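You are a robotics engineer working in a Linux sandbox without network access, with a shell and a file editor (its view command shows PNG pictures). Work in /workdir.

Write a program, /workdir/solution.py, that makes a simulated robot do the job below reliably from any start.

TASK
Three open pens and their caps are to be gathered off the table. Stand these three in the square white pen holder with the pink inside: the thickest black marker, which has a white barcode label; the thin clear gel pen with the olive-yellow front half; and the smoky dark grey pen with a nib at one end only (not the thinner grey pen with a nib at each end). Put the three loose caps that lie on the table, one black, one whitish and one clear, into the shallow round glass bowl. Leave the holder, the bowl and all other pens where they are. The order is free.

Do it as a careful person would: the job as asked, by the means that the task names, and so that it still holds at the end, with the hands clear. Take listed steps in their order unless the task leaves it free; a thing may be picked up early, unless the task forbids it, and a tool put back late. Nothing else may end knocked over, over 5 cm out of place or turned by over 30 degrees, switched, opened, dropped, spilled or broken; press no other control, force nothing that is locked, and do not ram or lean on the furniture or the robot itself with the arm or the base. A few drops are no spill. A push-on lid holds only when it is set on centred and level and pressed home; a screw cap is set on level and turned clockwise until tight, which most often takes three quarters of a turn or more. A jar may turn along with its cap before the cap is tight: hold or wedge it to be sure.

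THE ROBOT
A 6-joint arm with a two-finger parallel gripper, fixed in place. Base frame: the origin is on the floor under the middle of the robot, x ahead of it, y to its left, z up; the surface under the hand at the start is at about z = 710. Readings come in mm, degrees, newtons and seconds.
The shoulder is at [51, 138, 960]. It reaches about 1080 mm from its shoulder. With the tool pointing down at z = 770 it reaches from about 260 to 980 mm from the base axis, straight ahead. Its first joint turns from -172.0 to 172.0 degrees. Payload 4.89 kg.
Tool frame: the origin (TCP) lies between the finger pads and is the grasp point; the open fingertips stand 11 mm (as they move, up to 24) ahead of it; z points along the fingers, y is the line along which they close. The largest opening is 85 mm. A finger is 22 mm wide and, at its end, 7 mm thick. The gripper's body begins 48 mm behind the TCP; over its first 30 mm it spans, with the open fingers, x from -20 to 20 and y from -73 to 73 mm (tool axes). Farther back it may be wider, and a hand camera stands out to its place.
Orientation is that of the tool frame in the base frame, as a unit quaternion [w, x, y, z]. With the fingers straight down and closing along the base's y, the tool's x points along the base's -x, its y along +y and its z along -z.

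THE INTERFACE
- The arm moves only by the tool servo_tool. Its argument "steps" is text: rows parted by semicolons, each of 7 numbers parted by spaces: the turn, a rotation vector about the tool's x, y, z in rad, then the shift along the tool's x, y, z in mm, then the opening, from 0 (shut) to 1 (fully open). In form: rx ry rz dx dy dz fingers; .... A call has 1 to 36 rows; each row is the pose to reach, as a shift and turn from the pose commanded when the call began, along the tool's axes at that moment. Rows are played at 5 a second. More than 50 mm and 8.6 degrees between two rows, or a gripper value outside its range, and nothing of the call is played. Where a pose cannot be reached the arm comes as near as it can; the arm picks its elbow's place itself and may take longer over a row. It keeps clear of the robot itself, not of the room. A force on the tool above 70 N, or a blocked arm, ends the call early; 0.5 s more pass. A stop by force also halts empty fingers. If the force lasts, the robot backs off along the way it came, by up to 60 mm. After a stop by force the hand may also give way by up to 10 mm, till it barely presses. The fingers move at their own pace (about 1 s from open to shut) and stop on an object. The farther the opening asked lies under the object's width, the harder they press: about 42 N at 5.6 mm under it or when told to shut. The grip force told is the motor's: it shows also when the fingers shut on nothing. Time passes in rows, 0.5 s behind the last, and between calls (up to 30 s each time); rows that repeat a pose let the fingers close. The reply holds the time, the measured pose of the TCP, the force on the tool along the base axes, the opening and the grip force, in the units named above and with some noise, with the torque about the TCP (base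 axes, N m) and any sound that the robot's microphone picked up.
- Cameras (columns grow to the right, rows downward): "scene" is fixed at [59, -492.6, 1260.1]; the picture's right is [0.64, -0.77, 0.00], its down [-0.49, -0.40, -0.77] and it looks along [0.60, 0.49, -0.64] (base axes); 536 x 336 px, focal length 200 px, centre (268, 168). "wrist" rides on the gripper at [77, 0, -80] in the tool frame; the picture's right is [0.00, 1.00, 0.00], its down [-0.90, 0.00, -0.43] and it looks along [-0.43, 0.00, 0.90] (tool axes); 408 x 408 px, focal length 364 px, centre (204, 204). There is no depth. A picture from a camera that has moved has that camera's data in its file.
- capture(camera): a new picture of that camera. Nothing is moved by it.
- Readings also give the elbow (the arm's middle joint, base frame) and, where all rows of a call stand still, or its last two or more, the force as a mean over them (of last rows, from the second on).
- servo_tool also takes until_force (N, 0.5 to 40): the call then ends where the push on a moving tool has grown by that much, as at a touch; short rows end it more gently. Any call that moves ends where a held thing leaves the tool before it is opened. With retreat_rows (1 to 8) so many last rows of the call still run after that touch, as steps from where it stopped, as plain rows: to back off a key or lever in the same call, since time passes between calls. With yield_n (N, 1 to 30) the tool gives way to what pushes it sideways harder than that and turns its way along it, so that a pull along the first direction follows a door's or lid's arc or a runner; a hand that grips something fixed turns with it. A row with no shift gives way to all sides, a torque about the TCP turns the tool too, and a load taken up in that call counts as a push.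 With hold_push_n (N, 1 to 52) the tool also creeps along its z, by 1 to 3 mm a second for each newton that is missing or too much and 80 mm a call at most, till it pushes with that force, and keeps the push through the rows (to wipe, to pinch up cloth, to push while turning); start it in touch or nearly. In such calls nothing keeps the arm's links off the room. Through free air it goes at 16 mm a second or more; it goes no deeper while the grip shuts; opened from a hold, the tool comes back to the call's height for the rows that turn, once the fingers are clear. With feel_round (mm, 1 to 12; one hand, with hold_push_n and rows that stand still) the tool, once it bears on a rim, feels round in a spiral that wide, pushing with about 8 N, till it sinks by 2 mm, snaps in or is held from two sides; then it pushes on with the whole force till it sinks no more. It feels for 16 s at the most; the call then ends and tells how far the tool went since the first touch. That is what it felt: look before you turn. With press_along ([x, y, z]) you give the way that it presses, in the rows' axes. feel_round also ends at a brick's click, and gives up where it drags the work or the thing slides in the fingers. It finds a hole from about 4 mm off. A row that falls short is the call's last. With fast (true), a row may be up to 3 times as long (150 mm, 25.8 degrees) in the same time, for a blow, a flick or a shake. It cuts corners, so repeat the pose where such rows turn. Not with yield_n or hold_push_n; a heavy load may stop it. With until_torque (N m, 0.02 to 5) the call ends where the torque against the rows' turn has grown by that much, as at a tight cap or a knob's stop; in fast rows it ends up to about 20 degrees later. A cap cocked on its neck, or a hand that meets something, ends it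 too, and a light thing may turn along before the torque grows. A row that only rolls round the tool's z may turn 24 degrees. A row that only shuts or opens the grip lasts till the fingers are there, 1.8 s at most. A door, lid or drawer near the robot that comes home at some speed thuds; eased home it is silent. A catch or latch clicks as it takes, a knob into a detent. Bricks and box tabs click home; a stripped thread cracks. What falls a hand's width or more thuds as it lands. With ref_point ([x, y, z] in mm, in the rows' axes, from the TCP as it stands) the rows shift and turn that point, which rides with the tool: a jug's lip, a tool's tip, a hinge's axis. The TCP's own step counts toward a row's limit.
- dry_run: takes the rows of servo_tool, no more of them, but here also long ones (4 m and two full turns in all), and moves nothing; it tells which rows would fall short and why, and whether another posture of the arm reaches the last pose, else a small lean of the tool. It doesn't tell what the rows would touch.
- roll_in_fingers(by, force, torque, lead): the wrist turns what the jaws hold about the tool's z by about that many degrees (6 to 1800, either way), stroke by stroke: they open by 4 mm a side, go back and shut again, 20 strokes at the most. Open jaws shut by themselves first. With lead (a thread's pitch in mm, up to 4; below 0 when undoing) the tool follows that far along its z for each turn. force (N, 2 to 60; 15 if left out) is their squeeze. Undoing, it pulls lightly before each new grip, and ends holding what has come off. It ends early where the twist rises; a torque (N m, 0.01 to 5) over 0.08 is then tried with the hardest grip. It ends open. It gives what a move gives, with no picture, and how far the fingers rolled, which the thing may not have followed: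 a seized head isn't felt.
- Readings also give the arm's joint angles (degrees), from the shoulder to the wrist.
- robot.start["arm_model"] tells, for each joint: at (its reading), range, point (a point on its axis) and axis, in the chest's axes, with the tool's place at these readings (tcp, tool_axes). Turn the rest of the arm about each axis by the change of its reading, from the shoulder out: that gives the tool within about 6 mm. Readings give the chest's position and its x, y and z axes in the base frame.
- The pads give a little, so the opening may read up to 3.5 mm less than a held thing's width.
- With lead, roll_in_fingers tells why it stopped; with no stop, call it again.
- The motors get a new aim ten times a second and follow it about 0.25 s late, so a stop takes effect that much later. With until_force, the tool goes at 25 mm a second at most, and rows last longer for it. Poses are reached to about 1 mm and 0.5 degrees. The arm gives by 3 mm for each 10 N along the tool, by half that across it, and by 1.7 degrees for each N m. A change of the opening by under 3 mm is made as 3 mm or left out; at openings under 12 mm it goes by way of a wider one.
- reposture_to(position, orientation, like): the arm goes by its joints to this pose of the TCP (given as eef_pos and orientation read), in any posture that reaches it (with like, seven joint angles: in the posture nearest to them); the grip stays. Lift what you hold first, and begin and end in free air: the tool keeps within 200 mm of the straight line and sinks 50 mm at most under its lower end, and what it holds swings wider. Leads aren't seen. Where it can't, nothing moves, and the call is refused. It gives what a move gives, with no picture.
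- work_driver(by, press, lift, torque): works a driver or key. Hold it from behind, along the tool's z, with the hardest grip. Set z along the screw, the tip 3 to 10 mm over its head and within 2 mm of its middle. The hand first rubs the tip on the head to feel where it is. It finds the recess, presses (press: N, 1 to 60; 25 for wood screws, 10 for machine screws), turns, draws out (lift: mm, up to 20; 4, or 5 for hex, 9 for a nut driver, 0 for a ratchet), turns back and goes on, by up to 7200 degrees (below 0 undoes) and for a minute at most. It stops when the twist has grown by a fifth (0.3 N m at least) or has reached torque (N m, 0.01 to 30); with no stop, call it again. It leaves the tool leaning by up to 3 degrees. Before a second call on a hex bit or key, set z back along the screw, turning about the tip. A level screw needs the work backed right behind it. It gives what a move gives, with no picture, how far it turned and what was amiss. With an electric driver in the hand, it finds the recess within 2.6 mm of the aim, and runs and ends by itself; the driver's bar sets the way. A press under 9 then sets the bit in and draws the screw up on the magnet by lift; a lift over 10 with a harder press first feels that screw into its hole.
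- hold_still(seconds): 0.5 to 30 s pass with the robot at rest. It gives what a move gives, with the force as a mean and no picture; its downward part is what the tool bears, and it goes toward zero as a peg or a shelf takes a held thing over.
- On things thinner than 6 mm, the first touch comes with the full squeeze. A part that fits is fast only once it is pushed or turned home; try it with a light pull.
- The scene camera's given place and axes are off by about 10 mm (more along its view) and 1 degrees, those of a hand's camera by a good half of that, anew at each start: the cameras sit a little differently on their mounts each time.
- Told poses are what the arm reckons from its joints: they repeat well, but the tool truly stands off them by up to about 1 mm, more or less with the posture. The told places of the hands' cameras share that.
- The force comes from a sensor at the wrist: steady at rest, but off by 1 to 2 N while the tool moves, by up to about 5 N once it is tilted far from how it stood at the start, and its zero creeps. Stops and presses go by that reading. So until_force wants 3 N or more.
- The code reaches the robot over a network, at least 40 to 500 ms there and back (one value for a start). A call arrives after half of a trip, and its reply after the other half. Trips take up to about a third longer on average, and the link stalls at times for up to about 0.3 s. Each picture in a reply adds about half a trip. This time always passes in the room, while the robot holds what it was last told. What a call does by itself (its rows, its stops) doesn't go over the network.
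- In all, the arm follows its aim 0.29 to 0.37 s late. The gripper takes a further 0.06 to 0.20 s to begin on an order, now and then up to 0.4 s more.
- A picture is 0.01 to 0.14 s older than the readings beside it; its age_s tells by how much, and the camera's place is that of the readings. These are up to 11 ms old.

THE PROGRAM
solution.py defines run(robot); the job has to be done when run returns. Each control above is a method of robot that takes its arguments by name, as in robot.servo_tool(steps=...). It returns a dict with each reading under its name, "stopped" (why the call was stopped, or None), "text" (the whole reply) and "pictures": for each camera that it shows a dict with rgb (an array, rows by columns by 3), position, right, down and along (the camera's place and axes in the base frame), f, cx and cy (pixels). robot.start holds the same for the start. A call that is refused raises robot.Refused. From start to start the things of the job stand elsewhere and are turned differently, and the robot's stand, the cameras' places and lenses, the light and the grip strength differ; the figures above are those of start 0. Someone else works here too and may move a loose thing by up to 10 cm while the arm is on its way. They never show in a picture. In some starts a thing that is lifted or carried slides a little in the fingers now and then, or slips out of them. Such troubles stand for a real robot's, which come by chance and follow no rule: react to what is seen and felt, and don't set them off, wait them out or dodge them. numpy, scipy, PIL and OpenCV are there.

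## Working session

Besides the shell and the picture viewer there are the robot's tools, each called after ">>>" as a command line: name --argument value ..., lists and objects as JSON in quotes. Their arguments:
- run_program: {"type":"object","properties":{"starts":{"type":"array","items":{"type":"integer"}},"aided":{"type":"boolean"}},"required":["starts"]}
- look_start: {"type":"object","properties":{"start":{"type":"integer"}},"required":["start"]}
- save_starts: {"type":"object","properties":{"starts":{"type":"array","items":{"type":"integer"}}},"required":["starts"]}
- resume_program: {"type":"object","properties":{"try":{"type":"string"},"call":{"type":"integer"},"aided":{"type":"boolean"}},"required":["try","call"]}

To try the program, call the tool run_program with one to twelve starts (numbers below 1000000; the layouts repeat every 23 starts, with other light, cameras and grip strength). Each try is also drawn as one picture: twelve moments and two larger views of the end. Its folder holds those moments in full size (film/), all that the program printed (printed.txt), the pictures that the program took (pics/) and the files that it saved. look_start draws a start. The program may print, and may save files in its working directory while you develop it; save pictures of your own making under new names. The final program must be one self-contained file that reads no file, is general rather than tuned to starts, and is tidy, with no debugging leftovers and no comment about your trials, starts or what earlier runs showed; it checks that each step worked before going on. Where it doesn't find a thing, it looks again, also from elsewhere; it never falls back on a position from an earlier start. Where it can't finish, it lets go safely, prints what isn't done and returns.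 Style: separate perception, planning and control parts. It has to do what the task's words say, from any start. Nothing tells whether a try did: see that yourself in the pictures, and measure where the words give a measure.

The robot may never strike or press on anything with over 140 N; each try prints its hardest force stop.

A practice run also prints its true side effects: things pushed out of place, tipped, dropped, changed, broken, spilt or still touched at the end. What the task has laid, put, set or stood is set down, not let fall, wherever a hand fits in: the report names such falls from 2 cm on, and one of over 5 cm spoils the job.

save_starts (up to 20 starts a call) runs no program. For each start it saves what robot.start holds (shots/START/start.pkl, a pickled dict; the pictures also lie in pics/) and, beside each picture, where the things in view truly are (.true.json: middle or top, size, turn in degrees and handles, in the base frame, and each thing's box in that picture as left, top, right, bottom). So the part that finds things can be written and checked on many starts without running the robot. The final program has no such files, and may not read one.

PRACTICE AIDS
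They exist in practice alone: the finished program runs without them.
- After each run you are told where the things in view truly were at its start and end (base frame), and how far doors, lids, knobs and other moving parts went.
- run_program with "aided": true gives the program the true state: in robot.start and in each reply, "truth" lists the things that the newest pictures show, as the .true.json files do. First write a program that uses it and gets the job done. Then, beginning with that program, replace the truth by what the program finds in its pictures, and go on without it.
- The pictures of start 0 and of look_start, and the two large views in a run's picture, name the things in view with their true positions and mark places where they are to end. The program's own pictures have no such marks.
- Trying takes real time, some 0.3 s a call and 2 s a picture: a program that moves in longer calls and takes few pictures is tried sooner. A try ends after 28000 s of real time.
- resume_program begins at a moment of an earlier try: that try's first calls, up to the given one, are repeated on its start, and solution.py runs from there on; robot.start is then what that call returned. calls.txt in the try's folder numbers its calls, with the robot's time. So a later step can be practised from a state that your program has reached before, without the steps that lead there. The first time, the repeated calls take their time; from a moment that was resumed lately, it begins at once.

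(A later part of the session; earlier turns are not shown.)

View /workdir/v/a.png

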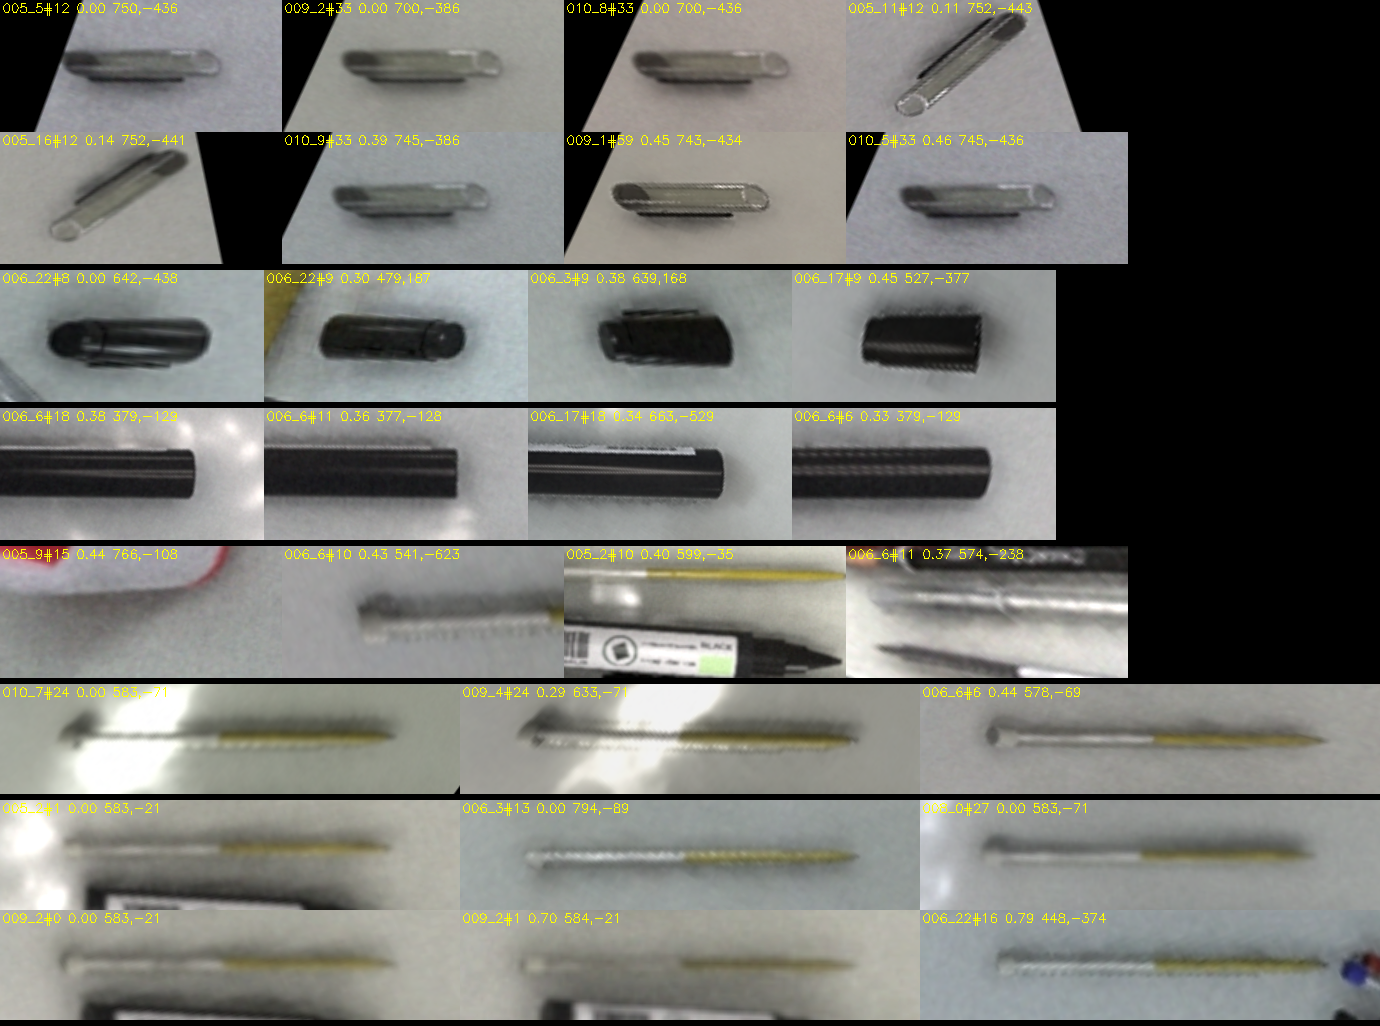

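```bash
cd /workdir && cat build.sh && wc -l src/*.py && cat src/1_head.py src/2_perception.py
```

```text
#!/bin/bash
cd /workdir; cat src/[1-5]_*.py > P.py
if [ "$1" = final ]; then cp P.py solution.py; else cat P.py src/shim.py > solution.py; fi
python3 -c "import P"
  120 src/1_head.py
  432 src/2_perception.py
  205 src/3_planning.py
  113 src/4_control.py
  276 src/5_job.py
   58 src/shim.py
 1204 total
"""Stands three open pens in the pen holder and lays three loose caps in the glass bowl.

Lengths are in mm and angles in degrees, in the base frame unless told otherwise.
The parts: what the things look like, perception, planning, control, and the job.
"""
from contextlib import suppress
from dataclasses import dataclass, replace
from functools import cached_property, lru_cache, partial

import cv2
import numpy as np
from scipy.optimize import least_squares
from scipy.spatial.transform import Rotation

TABLE = 710.0
OPEN = 85.0
UP = np.array([0.0, 0.0, 1.0])


class Trouble(Exception):
    """A step did not work."""


class Slipped(Trouble):
    """The held thing has left the fingers."""


class NotFound(Trouble):
    """A whole search has not turned a thing up."""


def heading(angle):
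    """The level unit vector at this angle from the base's x."""
    return np.array([np.cos(np.radians(angle)), np.sin(np.radians(angle)), 0.0])


def bearing(vector):
    return np.degrees(np.arctan2(vector[1], vector[0]))


def wrap(angle, period=360):
    return (angle + period / 2) % period - period / 2


def at_height(point, height):
    """The point so high over the table at this place."""
    return np.array([point[0], point[1], TABLE + height])


def apart(a, b):
    """The level distance between two points."""
    return float(np.hypot(a[0] - b[0], a[1] - b[1]))


# ======================================================================================
# The things
# ======================================================================================

@dataclass(frozen=True)
class Stick:
    """A pen or a cap. Its axis runs to the nib, or to the cap's mouth.

    Each look (one for each way it may have rolled) is a list of bands, painted in order:
    from, to (along the axis), right, left (across it), brightness against the bare table,
    the tolerance of that, and yellowness. The first band is the one that is sought first.
    """
    name: str
    length: float
    width: float
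    sure: float         # the score at which a close look is believed
    grip_at: float      # where along the axis it is taken
    looks: tuple
    opaque: bool = False
    glossy: bool = False    # lamps draw bright lines on it


def rolled(bands, radius, roll):
    """What shows from above of bands that are wrapped round a barrel; its sides get less light."""
    shade = .7 + .3 * np.cos(np.radians(roll))
    edges = [radius * np.sin(np.radians(np.clip(np.add(band[2:4], roll), -90, 90))) for band in bands]
    return tuple((*band[:2], right, left, shade * band[4], *band[5:])
                 for band, (right, left) in zip(bands, edges) if left - right > .5)


_MARKER = ((26.5, 35, -8, 8, .2, .12, 0), (-61, -52, -8, 8, .24, .14, -.01),
           (-52.5, 26.5, -8, 8, .18, .12, 0), (35, 45, -6, 6, .17, .1, 0),
           (45, 53, -4, 4, .2, .12, 0), (53, 60, -1.5, 1.5, .25, .15, 0))
_LABEL = ((-52.5, 26.5, -56, 56, 1.15, .3, -.02), (-45, -23, -30, 30, .65, .2, -.02),
          (-15, -9, -22, 22, .6, .3, -.01), (14, 25, -54, 0, 1.2, .3, .18))     # across it, in degrees
_GREY_PEN = ((23, 47, -4.7, 4.7, .6, .12, -.07), (-41, 23, -5, 5, .39, .1, -.04),
             (-58, -41, -5, 5, .55, .1, -.07), (47, 51, -3.5, 3.5, .45, .12, -.04),
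             (51, 56, -1.5, 1.5, .3, .12, 0))
_GEL_PEN = ((-4, 61, -2, 2, .65, .12, .32), (61, 65, -1, 1, .7, .12, .15),
            (-59, -4, -3.5, 3.5, .7, .15, .012), (-59, -4, -1.5, 1.5, .97, .15, .015),
            (-67, -59, -4, 4, .95, .15, .04))
_BLACK_CAP = ((-12, 20, -7.5, 7.5, .2, .1, 0), (-20, -12, -6, 6, .22, .12, 0))
_WHITISH_CAP = ((-21, -13, -4.7, 4.7, .97, .1, -.07), (-27, -21, -5, 5, 1.07, .1, -.04),
                (-13, 27, -6.5, 6.5, .79, .1, -.01), (-5, 26, -5, 5, .9, .1, -.015),
                (-13, -5, -4.5, 4.5, .76, .12, -.015))
_CLEAR_CAP = ((-15, 21, -4.3, 4.3, .8, .1, .045), (-22, -17, -4.3, 4.3, .45, .12, .02),
              (-17, -15, -4.3, 4.3, .62, .15, .04))
_CLIPS = ((-18, 11, -6.5, -4.5, .35, .15, 0), (-18, 11, 4.5, 6.5, .35, .15, 0),
          (-18, 11, -1.5, 1.5, .25, .15, 0))

MARKER = Stick('black marker', 122, 16, .34, -57,
               tuple(_MARKER + rolled(_LABEL, 8, roll) for roll in (0, 180, -22, 22, -45, 45, -70, 70, -100, 100)),
               opaque=True)
GREY_PEN = Stick('smoky grey pen', 116, 10, .24, -54, (_GREY_PEN,), glossy=True)
GEL_PEN = Stick('olive gel pen', 134, 8, .55, -59, (_GEL_PEN,))
BLACK_CAP = Stick('black cap', 38, 16, .38, 0, (_BLACK_CAP,), opaque=True)
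WHITISH_CAP = Stick('whitish cap', 54, 13, .3, -6, (_WHITISH_CAP,))
CLEAR_CAP = Stick('clear cap', 44, 10, .52, 0, tuple(_CLEAR_CAP + (clip,) for clip in _CLIPS))
PENS = (MARKER, GREY_PEN, GEL_PEN)
CAPS = (BLACK_CAP, WHITISH_CAP, CLEAR_CAP)

HOLDER_RIM, HOLDER_LINING, HOLDER_FLOOR = 100, 83, 4    # heights over the table
HOLDER_HALF, HOLDER_CORNER = 31.8, 9.5                  # of its opening
BOWL_RIM, BOWL_FLOOR, BOWL_RADIUS = 41, 7, 57


# ======================================================================================
# Perception
# ======================================================================================

def camera_axes(picture):
    axes = np.column_stack([picture[key] for key in ('right', 'down', 'along')])
    return Rotation.from_matrix(axes).as_matrix()


def tool_pose(reading):
    w, x, y, z = reading['orientation']
    return np.array(reading['eef_pos'], float), Rotation.from_quat([x, y, z, w]).as_matrix()


@dataclass(frozen=True)
class Camera:
    """The hand's camera: its told mount in the tool frame, and what it is off by."""
    place: np.ndarray
    axes: np.ndarray
    error: np.ndarray   # a shift and a turn (rad) in its own axes

    @classmethod
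    def as_told(cls, reading):
        tcp, tool = tool_pose(reading)
        picture = reading['pictures']['wrist']
        return cls(tool.T @ (picture['position'] - tcp), tool.T @ camera_axes(picture), np.zeros(6))


@dataclass(frozen=True)
class Sighting:
    centre: np.ndarray
    angle: float
    score: float


class View:
    """A picture of the hand's camera, with its geometry."""

    def __init__(self, picture, camera, gap=OPEN):
        told = camera_axes(picture)
        self.picture, self.camera, self.gap = picture, camera, gap
        self.rgb, self.focal = picture['rgb'], picture['f']
        self.middle = np.array([picture['cx'], picture['cy']]) - .5
        self.place = picture['position'] + told @ camera.error[:3]
        self.axes = told @ Rotation.from_rotvec(camera.error[3:]).as_matrix()
        self.tool = told @ camera.axes.T
        self.tcp = picture['position'] - self.tool @ camera.place

    def project(self, points):
        local = (points - self.place) @ self.axes
        return self.focal * local[..., :2] / np.maximum(local[..., 2:], 1) + self.middle

    def rays(self, pixels):
        slopes = (pixels - self.middle) / self.focal
        return np.concatenate([slopes, np.ones_like(slopes[..., :1])], -1) @ self.axes.T

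    def cast(self, pixels, height):
        """Where the pixels' rays meet the level plane so high over the table."""
        rays = self.rays(pixels)
        return self.place + rays * (TABLE + height - self.place[2]) / np.minimum(rays[..., 2:], -.05)

    def sample(self, image, points):
        """The image's values at a grid of points; zero outside it."""
        return cv2.remap(image, np.float32(self.project(points)), None, cv2.INTER_LINEAR)

    @cached_property
    def footprint(self):
        """The middle and the half width of the table area in view."""
        middle = self.cast(self.middle - (0, 15), 0)
        return middle, .72 * np.linalg.norm(middle - self.place)

    @cached_property
    def unhidden(self):
        """1 where no finger is in the way."""
        mask = np.ones(self.rgb.shape[:2], np.uint8)
        margin = 2 if self.camera.error.any() else 12
        inner = self.gap / 2
        tip = np.sqrt(57.5 ** 2 - (inner - 5.5) ** 2) - 33
        for side in (-1, 1):
            for half, thick, front, back in ((11, 14, tip, tip - 45), (18, 45, tip - 32, -50)):
                box = [(x * (half + margin), side * y, z) for x in (-1, 1)
                       for y in (inner - margin, inner + thick + margin) for z in (front + margin, back)]
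                corners = self.project(self.tcp + np.array(box) @ self.tool.T)
                cv2.fillConvexPoly(mask, cv2.convexHull(np.int32(corners.round())), 0)
        return mask

    @cached_property
    def contrast(self):
        """Brightness and yellowness of each pixel against the bare table around it."""
        rgb = np.float32(self.rgb)
        small = cv2.resize(rgb, None, fx=.25, fy=.25, interpolation=cv2.INTER_AREA)
        pitch = 4 * np.linalg.norm(self.cast(self.middle, 0) - self.place) / self.focal
        seen = cv2.resize(self.unhidden, small.shape[1::-1], interpolation=cv2.INTER_NEAREST) > 0
        light = small.mean(2)
        usual = np.median(small[seen & (light >= np.percentile(light[seen], 40))], 0) + 1
        ratio = small / usual
        bare = seen & (ratio.mean(2) > .62) & (np.ptp(ratio, axis=2) < .12 * ratio.mean(2))
        weight = np.float32(np.dstack([bare] * 3))
        filling = (blurred(small * weight, 20 / pitch) + 1e-3 * usual) / (blurred(weight, 20 / pitch) + 1e-3)
        table = cv2.medianBlur(np.uint8(np.where(weight > 0, small, filling)), 2 * round(22 / pitch) + 1)
        table = cv2.resize(blurred(np.float32(table), 1.5), rgb.shape[1::-1])
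        red, green, blue = np.moveaxis(rgb / np.maximum(table, 8), 2, 0)
        return np.dstack([(red + green + blue) / 3, (red + green) / 2 - blue])


def blurred(image, sigma):
    return cv2.GaussianBlur(image, (0, 0), sigma)


def level_grid(centre, reach, pitch, height):
    steps = np.arange(-reach, reach, pitch)
    x, y = np.meshgrid(centre[0] + steps, centre[1] + steps, indexing='ij')
    return np.dstack([x, y, np.full_like(x, TABLE + height)])


def with_detail(colour, pitch):
    """Brightness, yellowness, and brightness without its soft shadows."""
    light = np.minimum(colour[..., 0], 1.3)
    return np.dstack([light, colour[..., 1], light - blurred(light, 3 / pitch)])


def climb(scores, start, steps, rounds=14):
    """Pattern search for the best score; `scores` rates many poses at once."""
    moves = np.array(np.meshgrid(*[(0, -1, 1)] * len(start))).reshape(len(start), -1).T
    best, steps = np.array(start, float), np.array(steps, float)
    for _ in range(rounds):
        values = scores(best + moves * steps)
        winner = np.argmax(values)
        best = best + moves[winner] * steps
        if winner == 0:
            steps /= 2
    return best, float(values[winner])


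def distinct(sightings, distance):
    """The sightings, best first, without those that lie near a better one."""
    kept = []
    for sighting in sorted(sightings, key=lambda s: -s.score):
        if all(apart(sighting.centre, other.centre) > distance for other in kept):
            kept.append(sighting)
    return kept


class Chart:
    """A view as a map of a level plane: brightness, yellowness, detail, and whether it is seen."""

    def __init__(self, view, centre, reach, height, pitch, blur, dim_glints=False):
        self.pitch = float(pitch)
        self.points = level_grid(centre, reach, pitch, height)
        self.origin = np.float32(self.points[0, 0])
        self.eye = np.float32(view.place - (0, 0, TABLE + height))
        self.seen = view.sample(view.unhidden, self.points) > 0
        colour = view.sample(view.contrast, self.points)
        colour[~self.seen] = (1, 0)
        if dim_glints:
            size = 2 * round(2.4 / pitch) + 1
            matt = cv2.morphologyEx(colour[..., 0], cv2.MORPH_OPEN, np.ones((size, size)))
            colour[..., 0] = np.minimum(colour[..., 0], matt + .15)
        self.image = np.dstack([with_detail(blurred(colour, blur / pitch), pitch), self.seen])

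    def at(self, x, y):
        rows, columns = (x - self.origin[0]) / self.pitch, (y - self.origin[1]) / self.pitch
        return cv2.remap(self.image, np.float32(columns), np.float32(rows), cv2.INTER_LINEAR,
                         borderValue=(1, 0, 0, 0))


class Template:
    """One look of a stick with a margin of table, as sample points grouped into cells."""
    PITCH = .5

    def __init__(self, stick, look, blur, stride):
        end, side = stick.length / 2, stick.width / 2
        along, across = np.meshgrid(np.arange(-end - 16, end + 16.1, self.PITCH),
                                    np.arange(-side - 12, side + 12.1, self.PITCH), indexing='ij')
        band = np.full(along.shape, -1)
        for index, (back, front, right, left, *_) in enumerate(look):
            band[(along >= back) & (along <= front) & (across > right - .1) & (across < left + .1)] = index
        body = np.float32(band >= 0)
        paint = np.float32([row[4:] for row in look] + [(1, .2, 0)])[band]
        paint[..., 0] -= (1 - body) * (.8 if stick.opaque else .5) * blurred(body, 5 / self.PITCH)
        paint = blurred(paint, blur / self.PITCH)
        radius = body.sum(1, keepdims=True) * self.PITCH / 2

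        chosen = np.zeros(along.shape, bool)
        skips = [int(step / self.PITCH) for step in stride]
        chosen[tuple(slice((n - 1) % skip // 2, None, skip) for n, skip in zip(along.shape, skips))] = True
        chosen &= (np.abs(across) <= side + 4) & (np.abs(along) <= end + 10)
        self.along, self.across = np.float32(along[chosen]), np.float32(across[chosen])
        self.rise = np.float32(np.sqrt(np.maximum(radius ** 2 - across ** 2, 0))[chosen] * stick.opaque)
        self.light, self.yellow, self.detail = with_detail(paint[..., ::2], self.PITCH)[chosen].T
        self._group(band[chosen], paint[chosen, 1], end, stride[0] * stride[1])

    def _group(self, band, slack, end, point_area):
        """Cuts the bands into cells. Flanks count little, as neighbours and shadows lie there."""
        flank, beyond = -1, -2
        keys = np.column_stack([band, np.round(self.along / 18), np.sign(self.across) * (np.abs(self.across) > 3)])
        keys[self.along > end + 4] = (beyond, 1, 0)
        keys[self.along < -end - 4] = (beyond, -1, 0)
        keys, cell, sizes = np.unique(keys, axis=0, return_inverse=True, return_counts=True)
        self.cells = np.float32((cell.reshape(-1, 1) == np.arange(len(keys))) / sizes)
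        slack = slack @ self.cells
        self.tolerance = np.array([slack, .12 * slack + .25 * np.abs(self.yellow @ self.cells)])
        kind = np.select([keys[:, 0] == flank, keys[:, 0] == beyond], [.15, 1.5], 1)
        self.weight = np.float32(kind * np.minimum(sizes * point_area / 60, 1))

    def read(self, chart, poses):
        """The chart's channels at the sample points, for each pose (x, y, angle)."""
        x, y, angle = np.float32(poses).T[:, :, None]
        cos, sin = np.cos(np.radians(angle)), np.sin(np.radians(angle))
        lean = self.rise / chart.eye[2]
        return cv2.split(chart.at(x + cos * self.along - sin * self.across + lean * (x - chart.eye[0]),
                                  y + sin * self.along + cos * self.across + lean * (y - chart.eye[1])))

    def misfits(self, chart, poses):
        """A cheap measure, for weeding out most poses."""
        parts = []
        for some in np.array_split(poses, 1 + len(poses) // 8000):
            light, yellow, _, seen = self.read(chart, some)
            off = np.minimum(np.abs(light - self.light), .3) + 2 * np.abs(yellow - self.yellow)
            parts.append((seen * off + .18 * (1 - seen)).sum(1))
        return np.concatenate(parts)

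    def scores(self, chart, poses):
        """The pattern's correlation, cut down for cells of the wrong colour and for unseen parts."""
        light, yellow, detail, seen = self.read(chart, poses)
        gain = 2.25
        correlation = (detail @ self.detail + gain * yellow @ self.yellow) / np.sqrt(
            (detail ** 2 + gain * yellow ** 2 + 1e-4).sum(1) * (self.detail ** 2 + gain * self.yellow ** 2).sum())
        off = np.stack([seen * (light - self.light) @ self.cells, seen * (yellow - self.yellow) @ self.cells], 1)
        excess = np.maximum(np.abs(off) / self.tolerance - .7, 0)
        penalty = np.minimum((excess ** 2).sum(1), 3) @ self.weight
        return correlation * np.exp(-penalty / np.sqrt(self.weight.sum()) / 2) * seen.mean(1) ** 2


template = lru_cache(None)(Template)


def trial_poses(chart, stick):
    """Poses that put the stick's first band on a spot of about that colour, at all angles."""
    back, front, _, _, light, slack, yellow = stick.looks[0][0]
    scale = np.array([1.5 * slack, .03 + .4 * abs(yellow)])
    off = np.linalg.norm((chart.image[::2, ::2, :2] - (light, yellow)) / scale, axis=2).ravel()
    table_off = np.linalg.norm((1 - light, yellow) / scale)
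    best = np.argsort(off)[:2000]
    spots = chart.points[::2, ::2].reshape(-1, 3)[best[off[best] < min(1.8, .8 * table_off)]]
    angles = np.arange(0, 360, 4 if stick in PENS else 10)
    poses = spots[:, None] - (back + front) / 2 * np.array([heading(angle) for angle in angles])
    poses[..., 2] = angles
    return poses.reshape(-1, 3)


def find_sticks(view, stick, area=None, floor=0):
    """Likely places of a lying stick, best first, in the area (middle, half width) or the whole view."""
    centre, reach = area or view.footprint
    height = floor + stick.width / 2
    pixel = round(np.linalg.norm(view.place - at_height(centre, height)) / view.focal, 1)
    rough = Chart(view, centre, reach, height, 1.25, 1.5, stick.glossy)
    poses = trial_poses(rough, stick)
    if not len(poses):
        return []
    starts = []
    for look in stick.looks:
        sparse = template(stick, look, np.hypot(1.5, pixel), (stick.length / 9 + 1.5, stick.width / 2 + 2))
        kept = poses[np.argsort(sparse.misfits(rough, poses))[:2500]]
        values = template(stick, look, np.hypot(1.5, pixel), (3, 2)).scores(rough, kept)
        for _ in range(5):
            best = kept[np.argmax(values)]
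            starts.append((values.max(), best, look))
            values[(np.hypot(*(kept - best).T[:2]) < 8) & (np.abs(wrap(kept[:, 2] - best[2])) < 25)] = -1

    fine = Chart(view, centre, reach, height, max(.6, .8 * pixel), .6, stick.glossy)
    found = []
    for _, start, look in sorted(starts, key=lambda s: -s[0])[:5 + len(stick.looks)]:
        dense = template(stick, look, np.hypot(.6, pixel), (1.5, .5 if pixel < .8 else 1))
        (x, y, angle), score = climb(lambda p: dense.scores(fine, p), start, (1, 1, 240 / stick.length))
        found.append(Sighting(at_height((x, y), height), angle, score))
    return distinct(found, 12)


def pink_mask(view):
    red, green, blue = np.moveaxis(blurred(np.float32(view.rgb), .7), 2, 0)
    return (red > 1.7 * green + 6) & (blue > .8 * green) & (view.unhidden > 0)


def beyond_lining(view, pixels, poses):
    """For each holder pose (x, y, angle): how far each pixel lies outside the lining that is in sight."""
    x, y, angle = np.asarray(poses).T[:, :, None]
    cos, sin = np.cos(np.radians(angle)), np.sin(np.radians(angle))
    outside = -np.inf
    for height in (HOLDER_RIM, HOLDER_LINING):
        points = view.cast(pixels, height)
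        dx, dy = points[:, 0] - x, points[:, 1] - y
        a, b = np.abs([cos * dx + sin * dy, cos * dy - sin * dx]) - (HOLDER_HALF - HOLDER_CORNER)
        outside = np.maximum(outside, np.hypot(np.maximum(a, 0), np.maximum(b, 0)) - HOLDER_CORNER)
    return outside


def pixels_near_holder(view, centre):
    columns, rows = np.meshgrid(*[np.arange(0, n, 2) for n in view.rgb.shape[1::-1]])
    pixels = np.column_stack([columns.ravel(), rows.ravel()])
    return pixels[np.linalg.norm(view.cast(pixels, HOLDER_RIM) - centre, axis=1) < 65]


def find_holders(view):
    """Fits the holder's opening round each large pink patch; pens may hide a part of it."""
    pink = pink_mask(view)
    joined = cv2.morphologyEx(np.uint8(pink), cv2.MORPH_CLOSE, np.ones((9, 9)))
    _, _, stats, middles = cv2.connectedComponentsWithStats(joined)
    found = []
    for area, middle in zip(stats[1:, cv2.CC_STAT_AREA], middles[1:]):
        centre = view.cast(middle, HOLDER_RIM - 8)
        if area * (np.linalg.norm(centre - view.place) / view.focal) ** 2 < 300:
            continue
        pixels = pixels_near_holder(view, at_height(centre, HOLDER_RIM))
        is_pink = pink[pixels[:, 1], pixels[:, 0]]
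        if not is_pink.any():
            continue

        def scores(poses):
            lining = np.clip(.5 - beyond_lining(view, pixels, poses) / 1.5, 0, 1)
            return lining @ is_pink / (is_pink.sum() + .3 * lining @ ~is_pink)

        fits = [climb(scores, (*centre[:2], angle), (5, 5, 10), 18) for angle in (0, 30, 60)]
        pose, score = max(fits, key=lambda fit: fit[1])
        found.append(Sighting(at_height(pose, HOLDER_RIM), pose[2], score))
    return distinct(found, 50)


def hidden_lining(view, holder):
    """The share of the holder's lining that should be in sight but is not; pens in it add to that."""
    pixels = pixels_near_holder(view, holder.centre)
    inside = beyond_lining(view, pixels, [(*holder.centre[:2], holder.angle)])[0] < -2
    return 1 - pink_mask(view)[pixels[inside, 1], pixels[inside, 0]].sum() / max(inside.sum(), 1)


def find_bowls(view):
    """Seeks the glass rim: a thin dark circle of the bowl's size round a light, colourless patch."""
    chart = Chart(view, *view.footprint, BOWL_RIM, 1.5, 1)
    light, yellow = np.clip(chart.image[..., 0], .6, 1.1), np.abs(chart.image[..., 1])
    curvature = np.array([np.gradient(slope) for slope in np.gradient(blurred(light, 1))])
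    curvature /= np.linalg.norm(curvature, axis=(0, 1)) + .002
    curvature *= cv2.erode(np.uint8(chart.seen), np.ones((7, 7)))
    half = int(BOWL_RADIUS / chart.pitch) + 4
    offsets = np.mgrid[-half:half + 1, -half:half + 1] * chart.pitch
    ring = np.exp(-(np.hypot(*offsets) - BOWL_RADIUS) ** 2)
    ring /= ring.sum() * BOWL_RADIUS ** 2
    votes = sum(cv2.filter2D(curvature[i, j], -1, ring * offsets[i] * offsets[j], borderType=cv2.BORDER_CONSTANT)
                for i in (0, 1) for j in (0, 1))
    votes[(cv2.blur(light, (half, half)) < .7) | (cv2.blur(yellow, (half, half)) > .04)] = 0
    peaks = np.argwhere((votes > .25) & (votes == cv2.dilate(votes, np.ones((15, 15)))))
    return distinct([Sighting(chart.points[i, j], 0, votes[i, j]) for i, j in peaks], 50)


def changed_area(before, after, centre, radius):
    """How many square millimetres of a level disc differ between two views from the same pose."""
    grid = level_grid(centre, radius, 1, centre[2] - TABLE)
    old, new = (blurred(view.sample(np.float32(view.rgb).mean(2), grid), .8) for view in (before, after))
    new *= np.median(old / (new + 1e-3))
    near, margin = np.ones((5, 5)), .08 * np.percentile(old, 80)
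    differs = (new < cv2.erode(old, near) - margin) | (new > cv2.dilate(old, near) + margin)
    return int((differs & (np.linalg.norm(grid - centre, axis=2) < radius)).sum())


def peak_of(surface):
    """The row and column of a surface's peak, to a fraction of a step, or None if it is at the edge."""
    i, j = np.unravel_index(surface.argmax(), surface.shape)
    if not (0 < i < surface.shape[0] - 1 and 0 < j < surface.shape[1] - 1):
        return None
    lines = np.array([surface[i - 1:i + 2, j], surface[i, j - 1:j + 2]])
    return (i, j) + .5 * (lines[:, 2] - lines[:, 0]) / (2 * lines[:, 1] - lines[:, 0] - lines[:, 2] + 1e-9)


def match_marks(views, centre, search):
    """Dark corners near the centre that three or more views show: rows of mark, view, column, row."""
    pitch, half = .5, 12
    grid = level_grid(centre, 110, pitch, 8)
    maps = [blurred(np.float32(view.sample(view.rgb, grid)).mean(2), 1) for view in views]
    usable = [cv2.erode(view.sample(view.unhidden, grid), np.ones((27, 27)), borderValue=0) for view in views]
    wide = half + int(search / pitch)
    rows, marks = [], 0
    for source, mask in zip(maps, usable):
        corners = cv2.goodFeaturesToTrack(source, 40, .05, 12, mask=mask, blockSize=7)
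        for j, i in [] if corners is None else np.int32(corners[:, 0]):
            patch = source[i - half:i + half + 1, j - half:j + half + 1]
            if patch.min() > .6 * np.median(source):
                continue
            top, left = max(0, i - wide), max(0, j - wide)
            track = []
            for index, view in enumerate(views):
                fit = cv2.matchTemplate(maps[index][top:i + wide + 1, left:j + wide + 1], patch, cv2.TM_CCOEFF_NORMED)
                peak = peak_of(fit) if fit.max() > .88 else None
                if peak is not None:
                    spot = peak + (top + half, left + half)
                    if usable[index][tuple(np.int32(spot))]:
                        track.append((marks, index, *view.project(grid[0, 0] + (*(spot * pitch), 0))))
            if len(track) >= 3:
                rows += track
                marks += 1
    return np.array(rows)


def calibrate(views, centre):
    """The camera corrected so that marks seen from several sides agree, or None if they do not."""
    camera = views[0].camera

    def seen_with(error):
        return [View(view.picture, replace(camera, error=error)) for view in views]

    def misses(error):
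        """By how many pixels each ray misses the point where its mark's rays meet."""
        trial = seen_with(error)
        eyes = np.array([view.place for view in trial])[shot]
        rays = np.array([view.rays(tracks[:, 2:]) for view in trial])[shot, np.arange(len(shot))]
        across = np.eye(3) - rays[:, :, None] * rays[:, None] / (rays ** 2).sum(1)[:, None, None]
        normal, target = np.zeros((mark[-1] + 1, 3, 3)), np.zeros((mark[-1] + 1, 3, 1))
        np.add.at(normal, mark, across)
        np.add.at(target, mark, across @ eyes[..., None])
        sight = np.linalg.solve(normal, target)[mark] - eyes[..., None]
        return (across @ sight)[..., 0] / np.linalg.norm(sight, axis=1) * views[0].focal

    likely = np.repeat([8, .008], 3)
    error = camera.error
    for search, noise in ((30, 1), (5, .5)):
        tracks = match_marks(seen_with(error), centre, search)
        if len(tracks) < 30:
            return None
        mark, shot = np.int32(tracks[:, :2]).T
        error = least_squares(lambda e: np.r_[misses(e).ravel(), e / likely], error,
                              x_scale=likely, loss='cauchy', f_scale=noise).x
    return replace(camera, error=error) if np.median(np.linalg.norm(misses(error), axis=1)) < .8 else None
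```

```bash
cd /workdir && cat src/3_planning.py src/4_control.py
```

```text
# ======================================================================================
# Planning
# ======================================================================================

FINGERTIP = np.array([0, 0, 24.2])          # of the shut fingers, in the tool frame
FINGER_HEEL = np.array([-11, 0, 24.2])      # the tip's corner that is lowest over a lying pen
FINGER_TOE = np.array([11, 0, 24.2])        # its other corner, the lowest when the pen stands
PEN_TILT = 25           # a pen is taken with the hand tilted so far towards its nib
HIGH, LOW = 165, 55     # carrying heights: over a filled holder, and over all else
WRIST_RANGE = 172

# Where each pen's nib stands and where it crosses the rim: ahead and left of the holder's middle.
PEN_PLACES = {MARKER: ((8, 8), (20, 20)), GREY_PEN: ((10, -10), (22, -22)), GEL_PEN: ((-8, 0), (-24, 0))}
CAP_PLACES = {BLACK_CAP: (-25, -10), WHITISH_CAP: (0, 15), CLEAR_CAP: (23, -11)}
# What is varied when a step has to be tried again.
GRIP_SHIFTS = (0, 0, 3, 0, 8, 12)
PLACE_SHIFTS = ((0, 0), (-8, -8), (-8, 8), (8, 0))


@dataclass(frozen=True)
class Pose:
    """Puts `anchor`, a point of the tool frame, at `point`.

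    With all angles zero the fingers point down and close along the base's y. Pitch swings
    them ahead, roll swings them to the left, and yaw turns all that about the vertical.
    """
    point: np.ndarray
    yaw: float
    pitch: float = 0.0
    roll: float = 0.0
    anchor: np.ndarray = (0.0, 0.0, 0.0)

    @property
    def axes(self):
        turn = Rotation.from_euler('ZXY', [self.yaw, self.roll, -self.pitch], degrees=True)
        return turn.as_matrix() * (-1, 1, -1)

    def place_of(self, anchor):
        return self.point + self.axes @ np.subtract(anchor, self.anchor)

    def anchored(self, anchor):
        return replace(self, point=self.place_of(anchor), anchor=anchor)

    def shifted(self, shift):
        return replace(self, point=self.point + shift)

    def raised_to(self, height):
        return replace(self, point=at_height(self.point, height))

    @property
    def height(self):
        return self.point[2] - TABLE


def base_turn(point):
    """About how far the first joint is turned when the hand is over this point."""
    arm = np.subtract(point[:2], (60, 0))
    return bearing(arm) - np.degrees(np.arcsin(min(133 / np.linalg.norm(arm), 1)))


def wrist_yaw(yaw, point, period=360):
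    """The equivalent yaw that twists the wrist least over this point, kept within its range."""
    return base_turn(point) + np.clip(wrap(yaw - base_turn(point), period), -WRIST_RANGE, WRIST_RANGE)


def viewpoint(camera, target, distance, yaw, pitch=0):
    """Puts the target in the middle of the picture."""
    return Pose(target, yaw, pitch, 0, camera.place + distance * camera.axes[:, 2])


def survey_viewpoints(camera, sweep):
    """Views that cover the reach ahead and to the right; odd sweeps look between and beyond them."""
    rings = (((540, (20, -8, -36, -64)), (900, (-62, -41, -20, 1, 22))),
             ((460, (45, 6, -22, -50, -78)), (740, (-72, -51, -30, -10, 11, 32))))[sweep % 2]
    distance, twist = ((500, 0), (420, -25))[sweep % 2]
    targets = [at_height(radius * heading(angle), 0) for radius, angles in rings for angle in angles]
    return [viewpoint(camera, target, distance, bearing(target) + twist, -5) for target in targets]


def nearby_viewpoints(camera, place):
    """Two wide views that have the place now left and now right of the fingers."""
    yaw = bearing(place)
    return [viewpoint(camera, at_height(place + 40 * heading(yaw) + aside * heading(yaw + 90), 0), 430, yaw, -5)
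            for aside in (70, -70)]


def calibration_viewpoints(camera, centre):
    """Views from all sides, of differing tilt, distance and aim."""
    views = ((260, 15, 0, 45), (260, 15, 0, -45), (290, 95, 10, 35), (330, -40, -15, -45),
             (270, -90, 5, 35), (260, -160, -25, -35))
    turn = base_turn(centre)
    return [viewpoint(camera, at_height(centre + aside * heading(turn + yaw + 90), 0), distance, turn + yaw, pitch)
            for distance, yaw, pitch, aside in views]


def stick_viewpoint(camera, stick, lead, retry):
    """A close view with the hand about as it will grasp; each retry shifts the glare."""
    twist, pitch = ((0, -5), (35, 10), (-35, -20))[retry]
    return viewpoint(camera, lead.centre, 280, wrist_yaw(grasp_pose(stick, lead).yaw + twist, lead.centre), pitch)


def holder_viewpoint(camera, holder, retry):
    """A view into the holder past a pen in the hand."""
    yaw = holder_facing(holder)
    return viewpoint(camera, holder.centre + (-62, -62, 62)[retry] * heading(yaw + 90), 230, yaw)


def bowl_viewpoint(inland, bowl, retry):
    """A view of the bowl past a cap in the hand, which stays on the side away from the table's edge."""
    yaw = wrist_yaw(bearing(inland - bowl.centre) + (0, -30, 30)[retry], bowl.centre)
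    return Pose(at_height(bowl.centre + 72 * heading(yaw), 145), yaw, -25, 0, FINGERTIP)


def hover_pose(stick, sighting, attempt):
    """The last view before a grasp."""
    grasp = grasp_pose(stick, sighting, attempt)
    return grasp.raised_to(65).shifted((0, 25, -25)[attempt % 3] * heading(grasp.yaw + 90))


def grasp_pose(stick, sighting, attempt=0):
    """The pose with the fingertips on the table on either side of the stick."""
    shift = GRIP_SHIFTS[attempt % len(GRIP_SHIFTS)] * (1 if stick in PENS else -.5)
    point = at_height(sighting.centre + (stick.grip_at + shift) * heading(sighting.angle), 0)
    if stick in PENS:
        return Pose(point, wrist_yaw(sighting.angle + 180, point), -PEN_TILT, 0, FINGER_HEEL)
    return Pose(point, wrist_yaw(sighting.angle, point, 180), 0, 0, FINGERTIP)


def grasp_opening(stick):
    return stick.width + (4.5 if stick in PENS else 8)


def grasp_height(stick):
    """How far over the table the fingertips shut; a thick pen is taken above its neighbours."""
    return 2.2 if stick is MARKER else .8


@dataclass(frozen=True)
class Hold:
    """How a stick lies in the fingers (its middle and axis in the tool frame), and where it was taken."""
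    stick: Stick
    centre: np.ndarray
    axis: np.ndarray
    taken_at: Pose

    @classmethod
    def from_grasp(cls, stick, sighting, pose):
        """The jaws bring the stick into their middle plane as they shut."""
        centre = pose.axes.T @ (sighting.centre - pose.place_of((0, 0, 0))) * (1, 0, 1)
        axis = pose.axes.T @ heading(sighting.angle) * (1, 0, 1)
        return cls(stick, centre, axis / np.linalg.norm(axis), pose)

    @property
    def tip(self):
        """The point that leads when the stick is set down: a pen's nib, or the fingertips at a cap's middle."""
        if self.stick in PENS:
            return self.centre + self.axis * self.stick.length / 2
        return FINGERTIP + (self.centre[0], 0, 0)


def holder_facing(holder, earlier=None):
    """A yaw square to the holder's side and about straight out from the robot; the earlier one if it will do."""
    outward = bearing(holder.centre)
    near = earlier if earlier is not None and abs(earlier - outward) < 55 else outward
    return near + wrap(holder.angle - near, 90)


def standing_poses(hold, holder, yaw, attempt):
    """The pen dipped into the holder, and the pen on its floor, leaning almost against the rim."""
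    foot, crossing = np.array(PEN_PLACES[hold.stick], float)
    foot = foot + PLACE_SHIFTS[attempt]
    ahead, left = np.degrees(np.arctan((crossing - foot) / (HOLDER_RIM - HOLDER_FLOOR)))
    point = holder.centre + foot[0] * heading(yaw) + foot[1] * heading(yaw + 90)
    upright = bearing(hold.axis[[2, 0]])
    dipped = Pose(at_height(point, 55), yaw, upright - 10, 0, hold.tip)
    standing = Pose(at_height(point, HOLDER_FLOOR), yaw, upright - ahead, -left, hold.tip)
    return dipped, standing.shifted(UP * max(HOLDER_RIM + 6 - standing.anchored(FINGER_TOE).height, -3))


def laying_pose(hold, bowl, yaw, attempt):
    """The fingertips on the bowl's floor, with the cap at a place of its own."""
    ahead, left = np.add(CAP_PLACES[hold.stick], PLACE_SHIFTS[attempt])
    point = bowl.centre + ahead * heading(yaw) + left * heading(yaw + 90)
    return Pose(at_height(point, BOWL_FLOOR), yaw, 0, 0, hold.tip)


def path(start, end, step, eased):
    """Poses from start to end, going round the robot's axis rather than across it."""
    def coordinates(pose):
        return np.array([np.hypot(*pose.point[:2]), bearing(pose.point), pose.point[2],
                         pose.yaw, pose.pitch, pose.roll])

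    first = coordinates(start.anchored(end.anchor))
    change = coordinates(end) - first
    turn = np.abs(change[3:]).sum()
    arc = np.radians(abs(change[1])) * max(first[0], first[0] + change[0])
    length = np.linalg.norm([change[0], arc, change[2]]) + np.radians(turn) * np.linalg.norm(end.anchor)
    count = int(np.ceil((1.5 if eased else 1) * max(length / step, turn / 8, 1)))
    shares = np.linspace(0, 1, count + 1)[1:]
    if eased:
        shares = shares ** 2 * (3 - 2 * shares)
    return [Pose(radius * heading(angle) + z * UP, yaw, pitch, roll, end.anchor)
            for radius, angle, z, yaw, pitch, roll in first + shares[:, None] * change]


# ======================================================================================
# Control
# ======================================================================================

class Arm:
    """Moves the hand and keeps watch on what it holds."""
    ROWS_PER_CALL = 36
    TOUCH = 3.5     # N

    def __init__(self, robot):
        self.robot = robot
        self.reading = robot.start
        self.opening = OPEN
        self.hold = None
        self.let_go_at = None

    @property
    def gap(self):
        return self.reading['finger_gap']

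    @property
    def pose(self):
        """The measured pose, anchored at the tip of the fingers or of what they hold."""
        tcp, axes = tool_pose(self.reading)
        yaw, roll, tilt = Rotation.from_matrix(axes * (-1, 1, -1)).as_euler('ZXY', degrees=True)
        joints = self.reading['joint angles']
        by_joints = joints[0] - joints[-1]
        pose = Pose(tcp, by_joints + wrap(yaw - by_joints), -tilt, roll)
        return pose.anchored(self.hold.tip if self.hold else FINGERTIP)

    def picture(self):
        return self.robot.capture(camera='wrist')['pictures']['wrist']

    def _steps(self, poses):
        """The poses as rows, whose rotation vectors run on without a jump at the half turn."""
        tcp, axes = tool_pose(self.reading)
        rows, turn = [], np.zeros(3)
        for pose in poses:
            last, turn = turn, Rotation.from_matrix(axes.T @ pose.axes).as_rotvec()
            if np.linalg.norm(turn - last) > np.pi:
                turn *= 1 - 2 * np.pi / np.linalg.norm(turn)
            rows.append((*turn, *axes.T @ (pose.place_of((0, 0, 0)) - tcp), self.opening / OPEN))
        return '; '.join(' '.join(f'{value:.5f}' for value in row) for row in rows)

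    def _follow(self, poses, **options):
        """Goes through the poses; tells why it stopped short, if it did."""
        for first in range(0, len(poses), self.ROWS_PER_CALL):
            try:
                self.reading = self.robot.servo_tool(steps=self._steps(poses[first:first + self.ROWS_PER_CALL]),
                                                     **options)
            except self.robot.Refused as refusal:
                raise Trouble(f'a move was refused ({refusal})') from None
            if self.hold and self.gap < self.hold.stick.width / 2:
                self._lose_hold()
                raise Slipped('it slipped out of the fingers')
            if self.reading['stopped']:
                return self.reading['stopped']
        return None

    def can_reach(self, goal):
        way = path(self.pose.raised_to(max(self.pose.height, HIGH)), goal, 50, False)[::-4][::-1]
        return not self.robot.dry_run(steps=self._steps(way))['text'].startswith('would fall short')

    def move(self, goal, step=40, opening=None):
        """A free move, ending at rest."""
        if opening is not None:
            self.opening = opening
        stopped = self._follow(path(self.pose, goal, step, True) + [goal] * 2)
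        if stopped:
            raise Trouble(f'a move was stopped ({stopped})')
        if np.linalg.norm(self.pose.place_of(goal.anchor) - goal.point) > 8:
            raise Trouble('a pose is out of reach')

    def rise(self, height, step=40):
        if self.pose.height < height:
            self.move(self.pose.raised_to(height), step)

    def travel(self, goal, opening=None):
        """A move that first rises clear of everything and comes down only over the goal."""
        here = self.pose
        there = goal.anchored(here.anchor)
        if apart(here.point, there.point) > 60 or abs(here.yaw - there.yaw) > 30:
            if here.height < HIGH - 20:
                self.rise(HIGH)
            if there.height < HIGH - 20:
                self.move(there.raised_to(HIGH), opening=opening)
        self.move(there, opening=opening)

    def feel(self, goal, step=2):
        """Moves slowly until something is touched; tells whether it was."""
        return bool(self._follow(path(self.pose, goal, step, False) + [goal], until_force=self.TOUCH))

    def set_fingers(self, opening):
        self.opening = opening
        self._follow([self.pose] * 2)

    def grip(self, hold):
        """Shuts the fingers; tells whether they hold a thing of the right width."""
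        self.set_fingers(0)
        if abs(self.gap - hold.stick.width) < 3.5:
            self.hold = hold
        return self.hold is not None

    def _lose_hold(self):
        self.let_go_at = self.pose.place_of(self.hold.centre)
        self.hold = None

    def release(self):
        if self.hold:
            self._lose_hold()
        self.set_fingers(min(self.gap + 5, OPEN))
```

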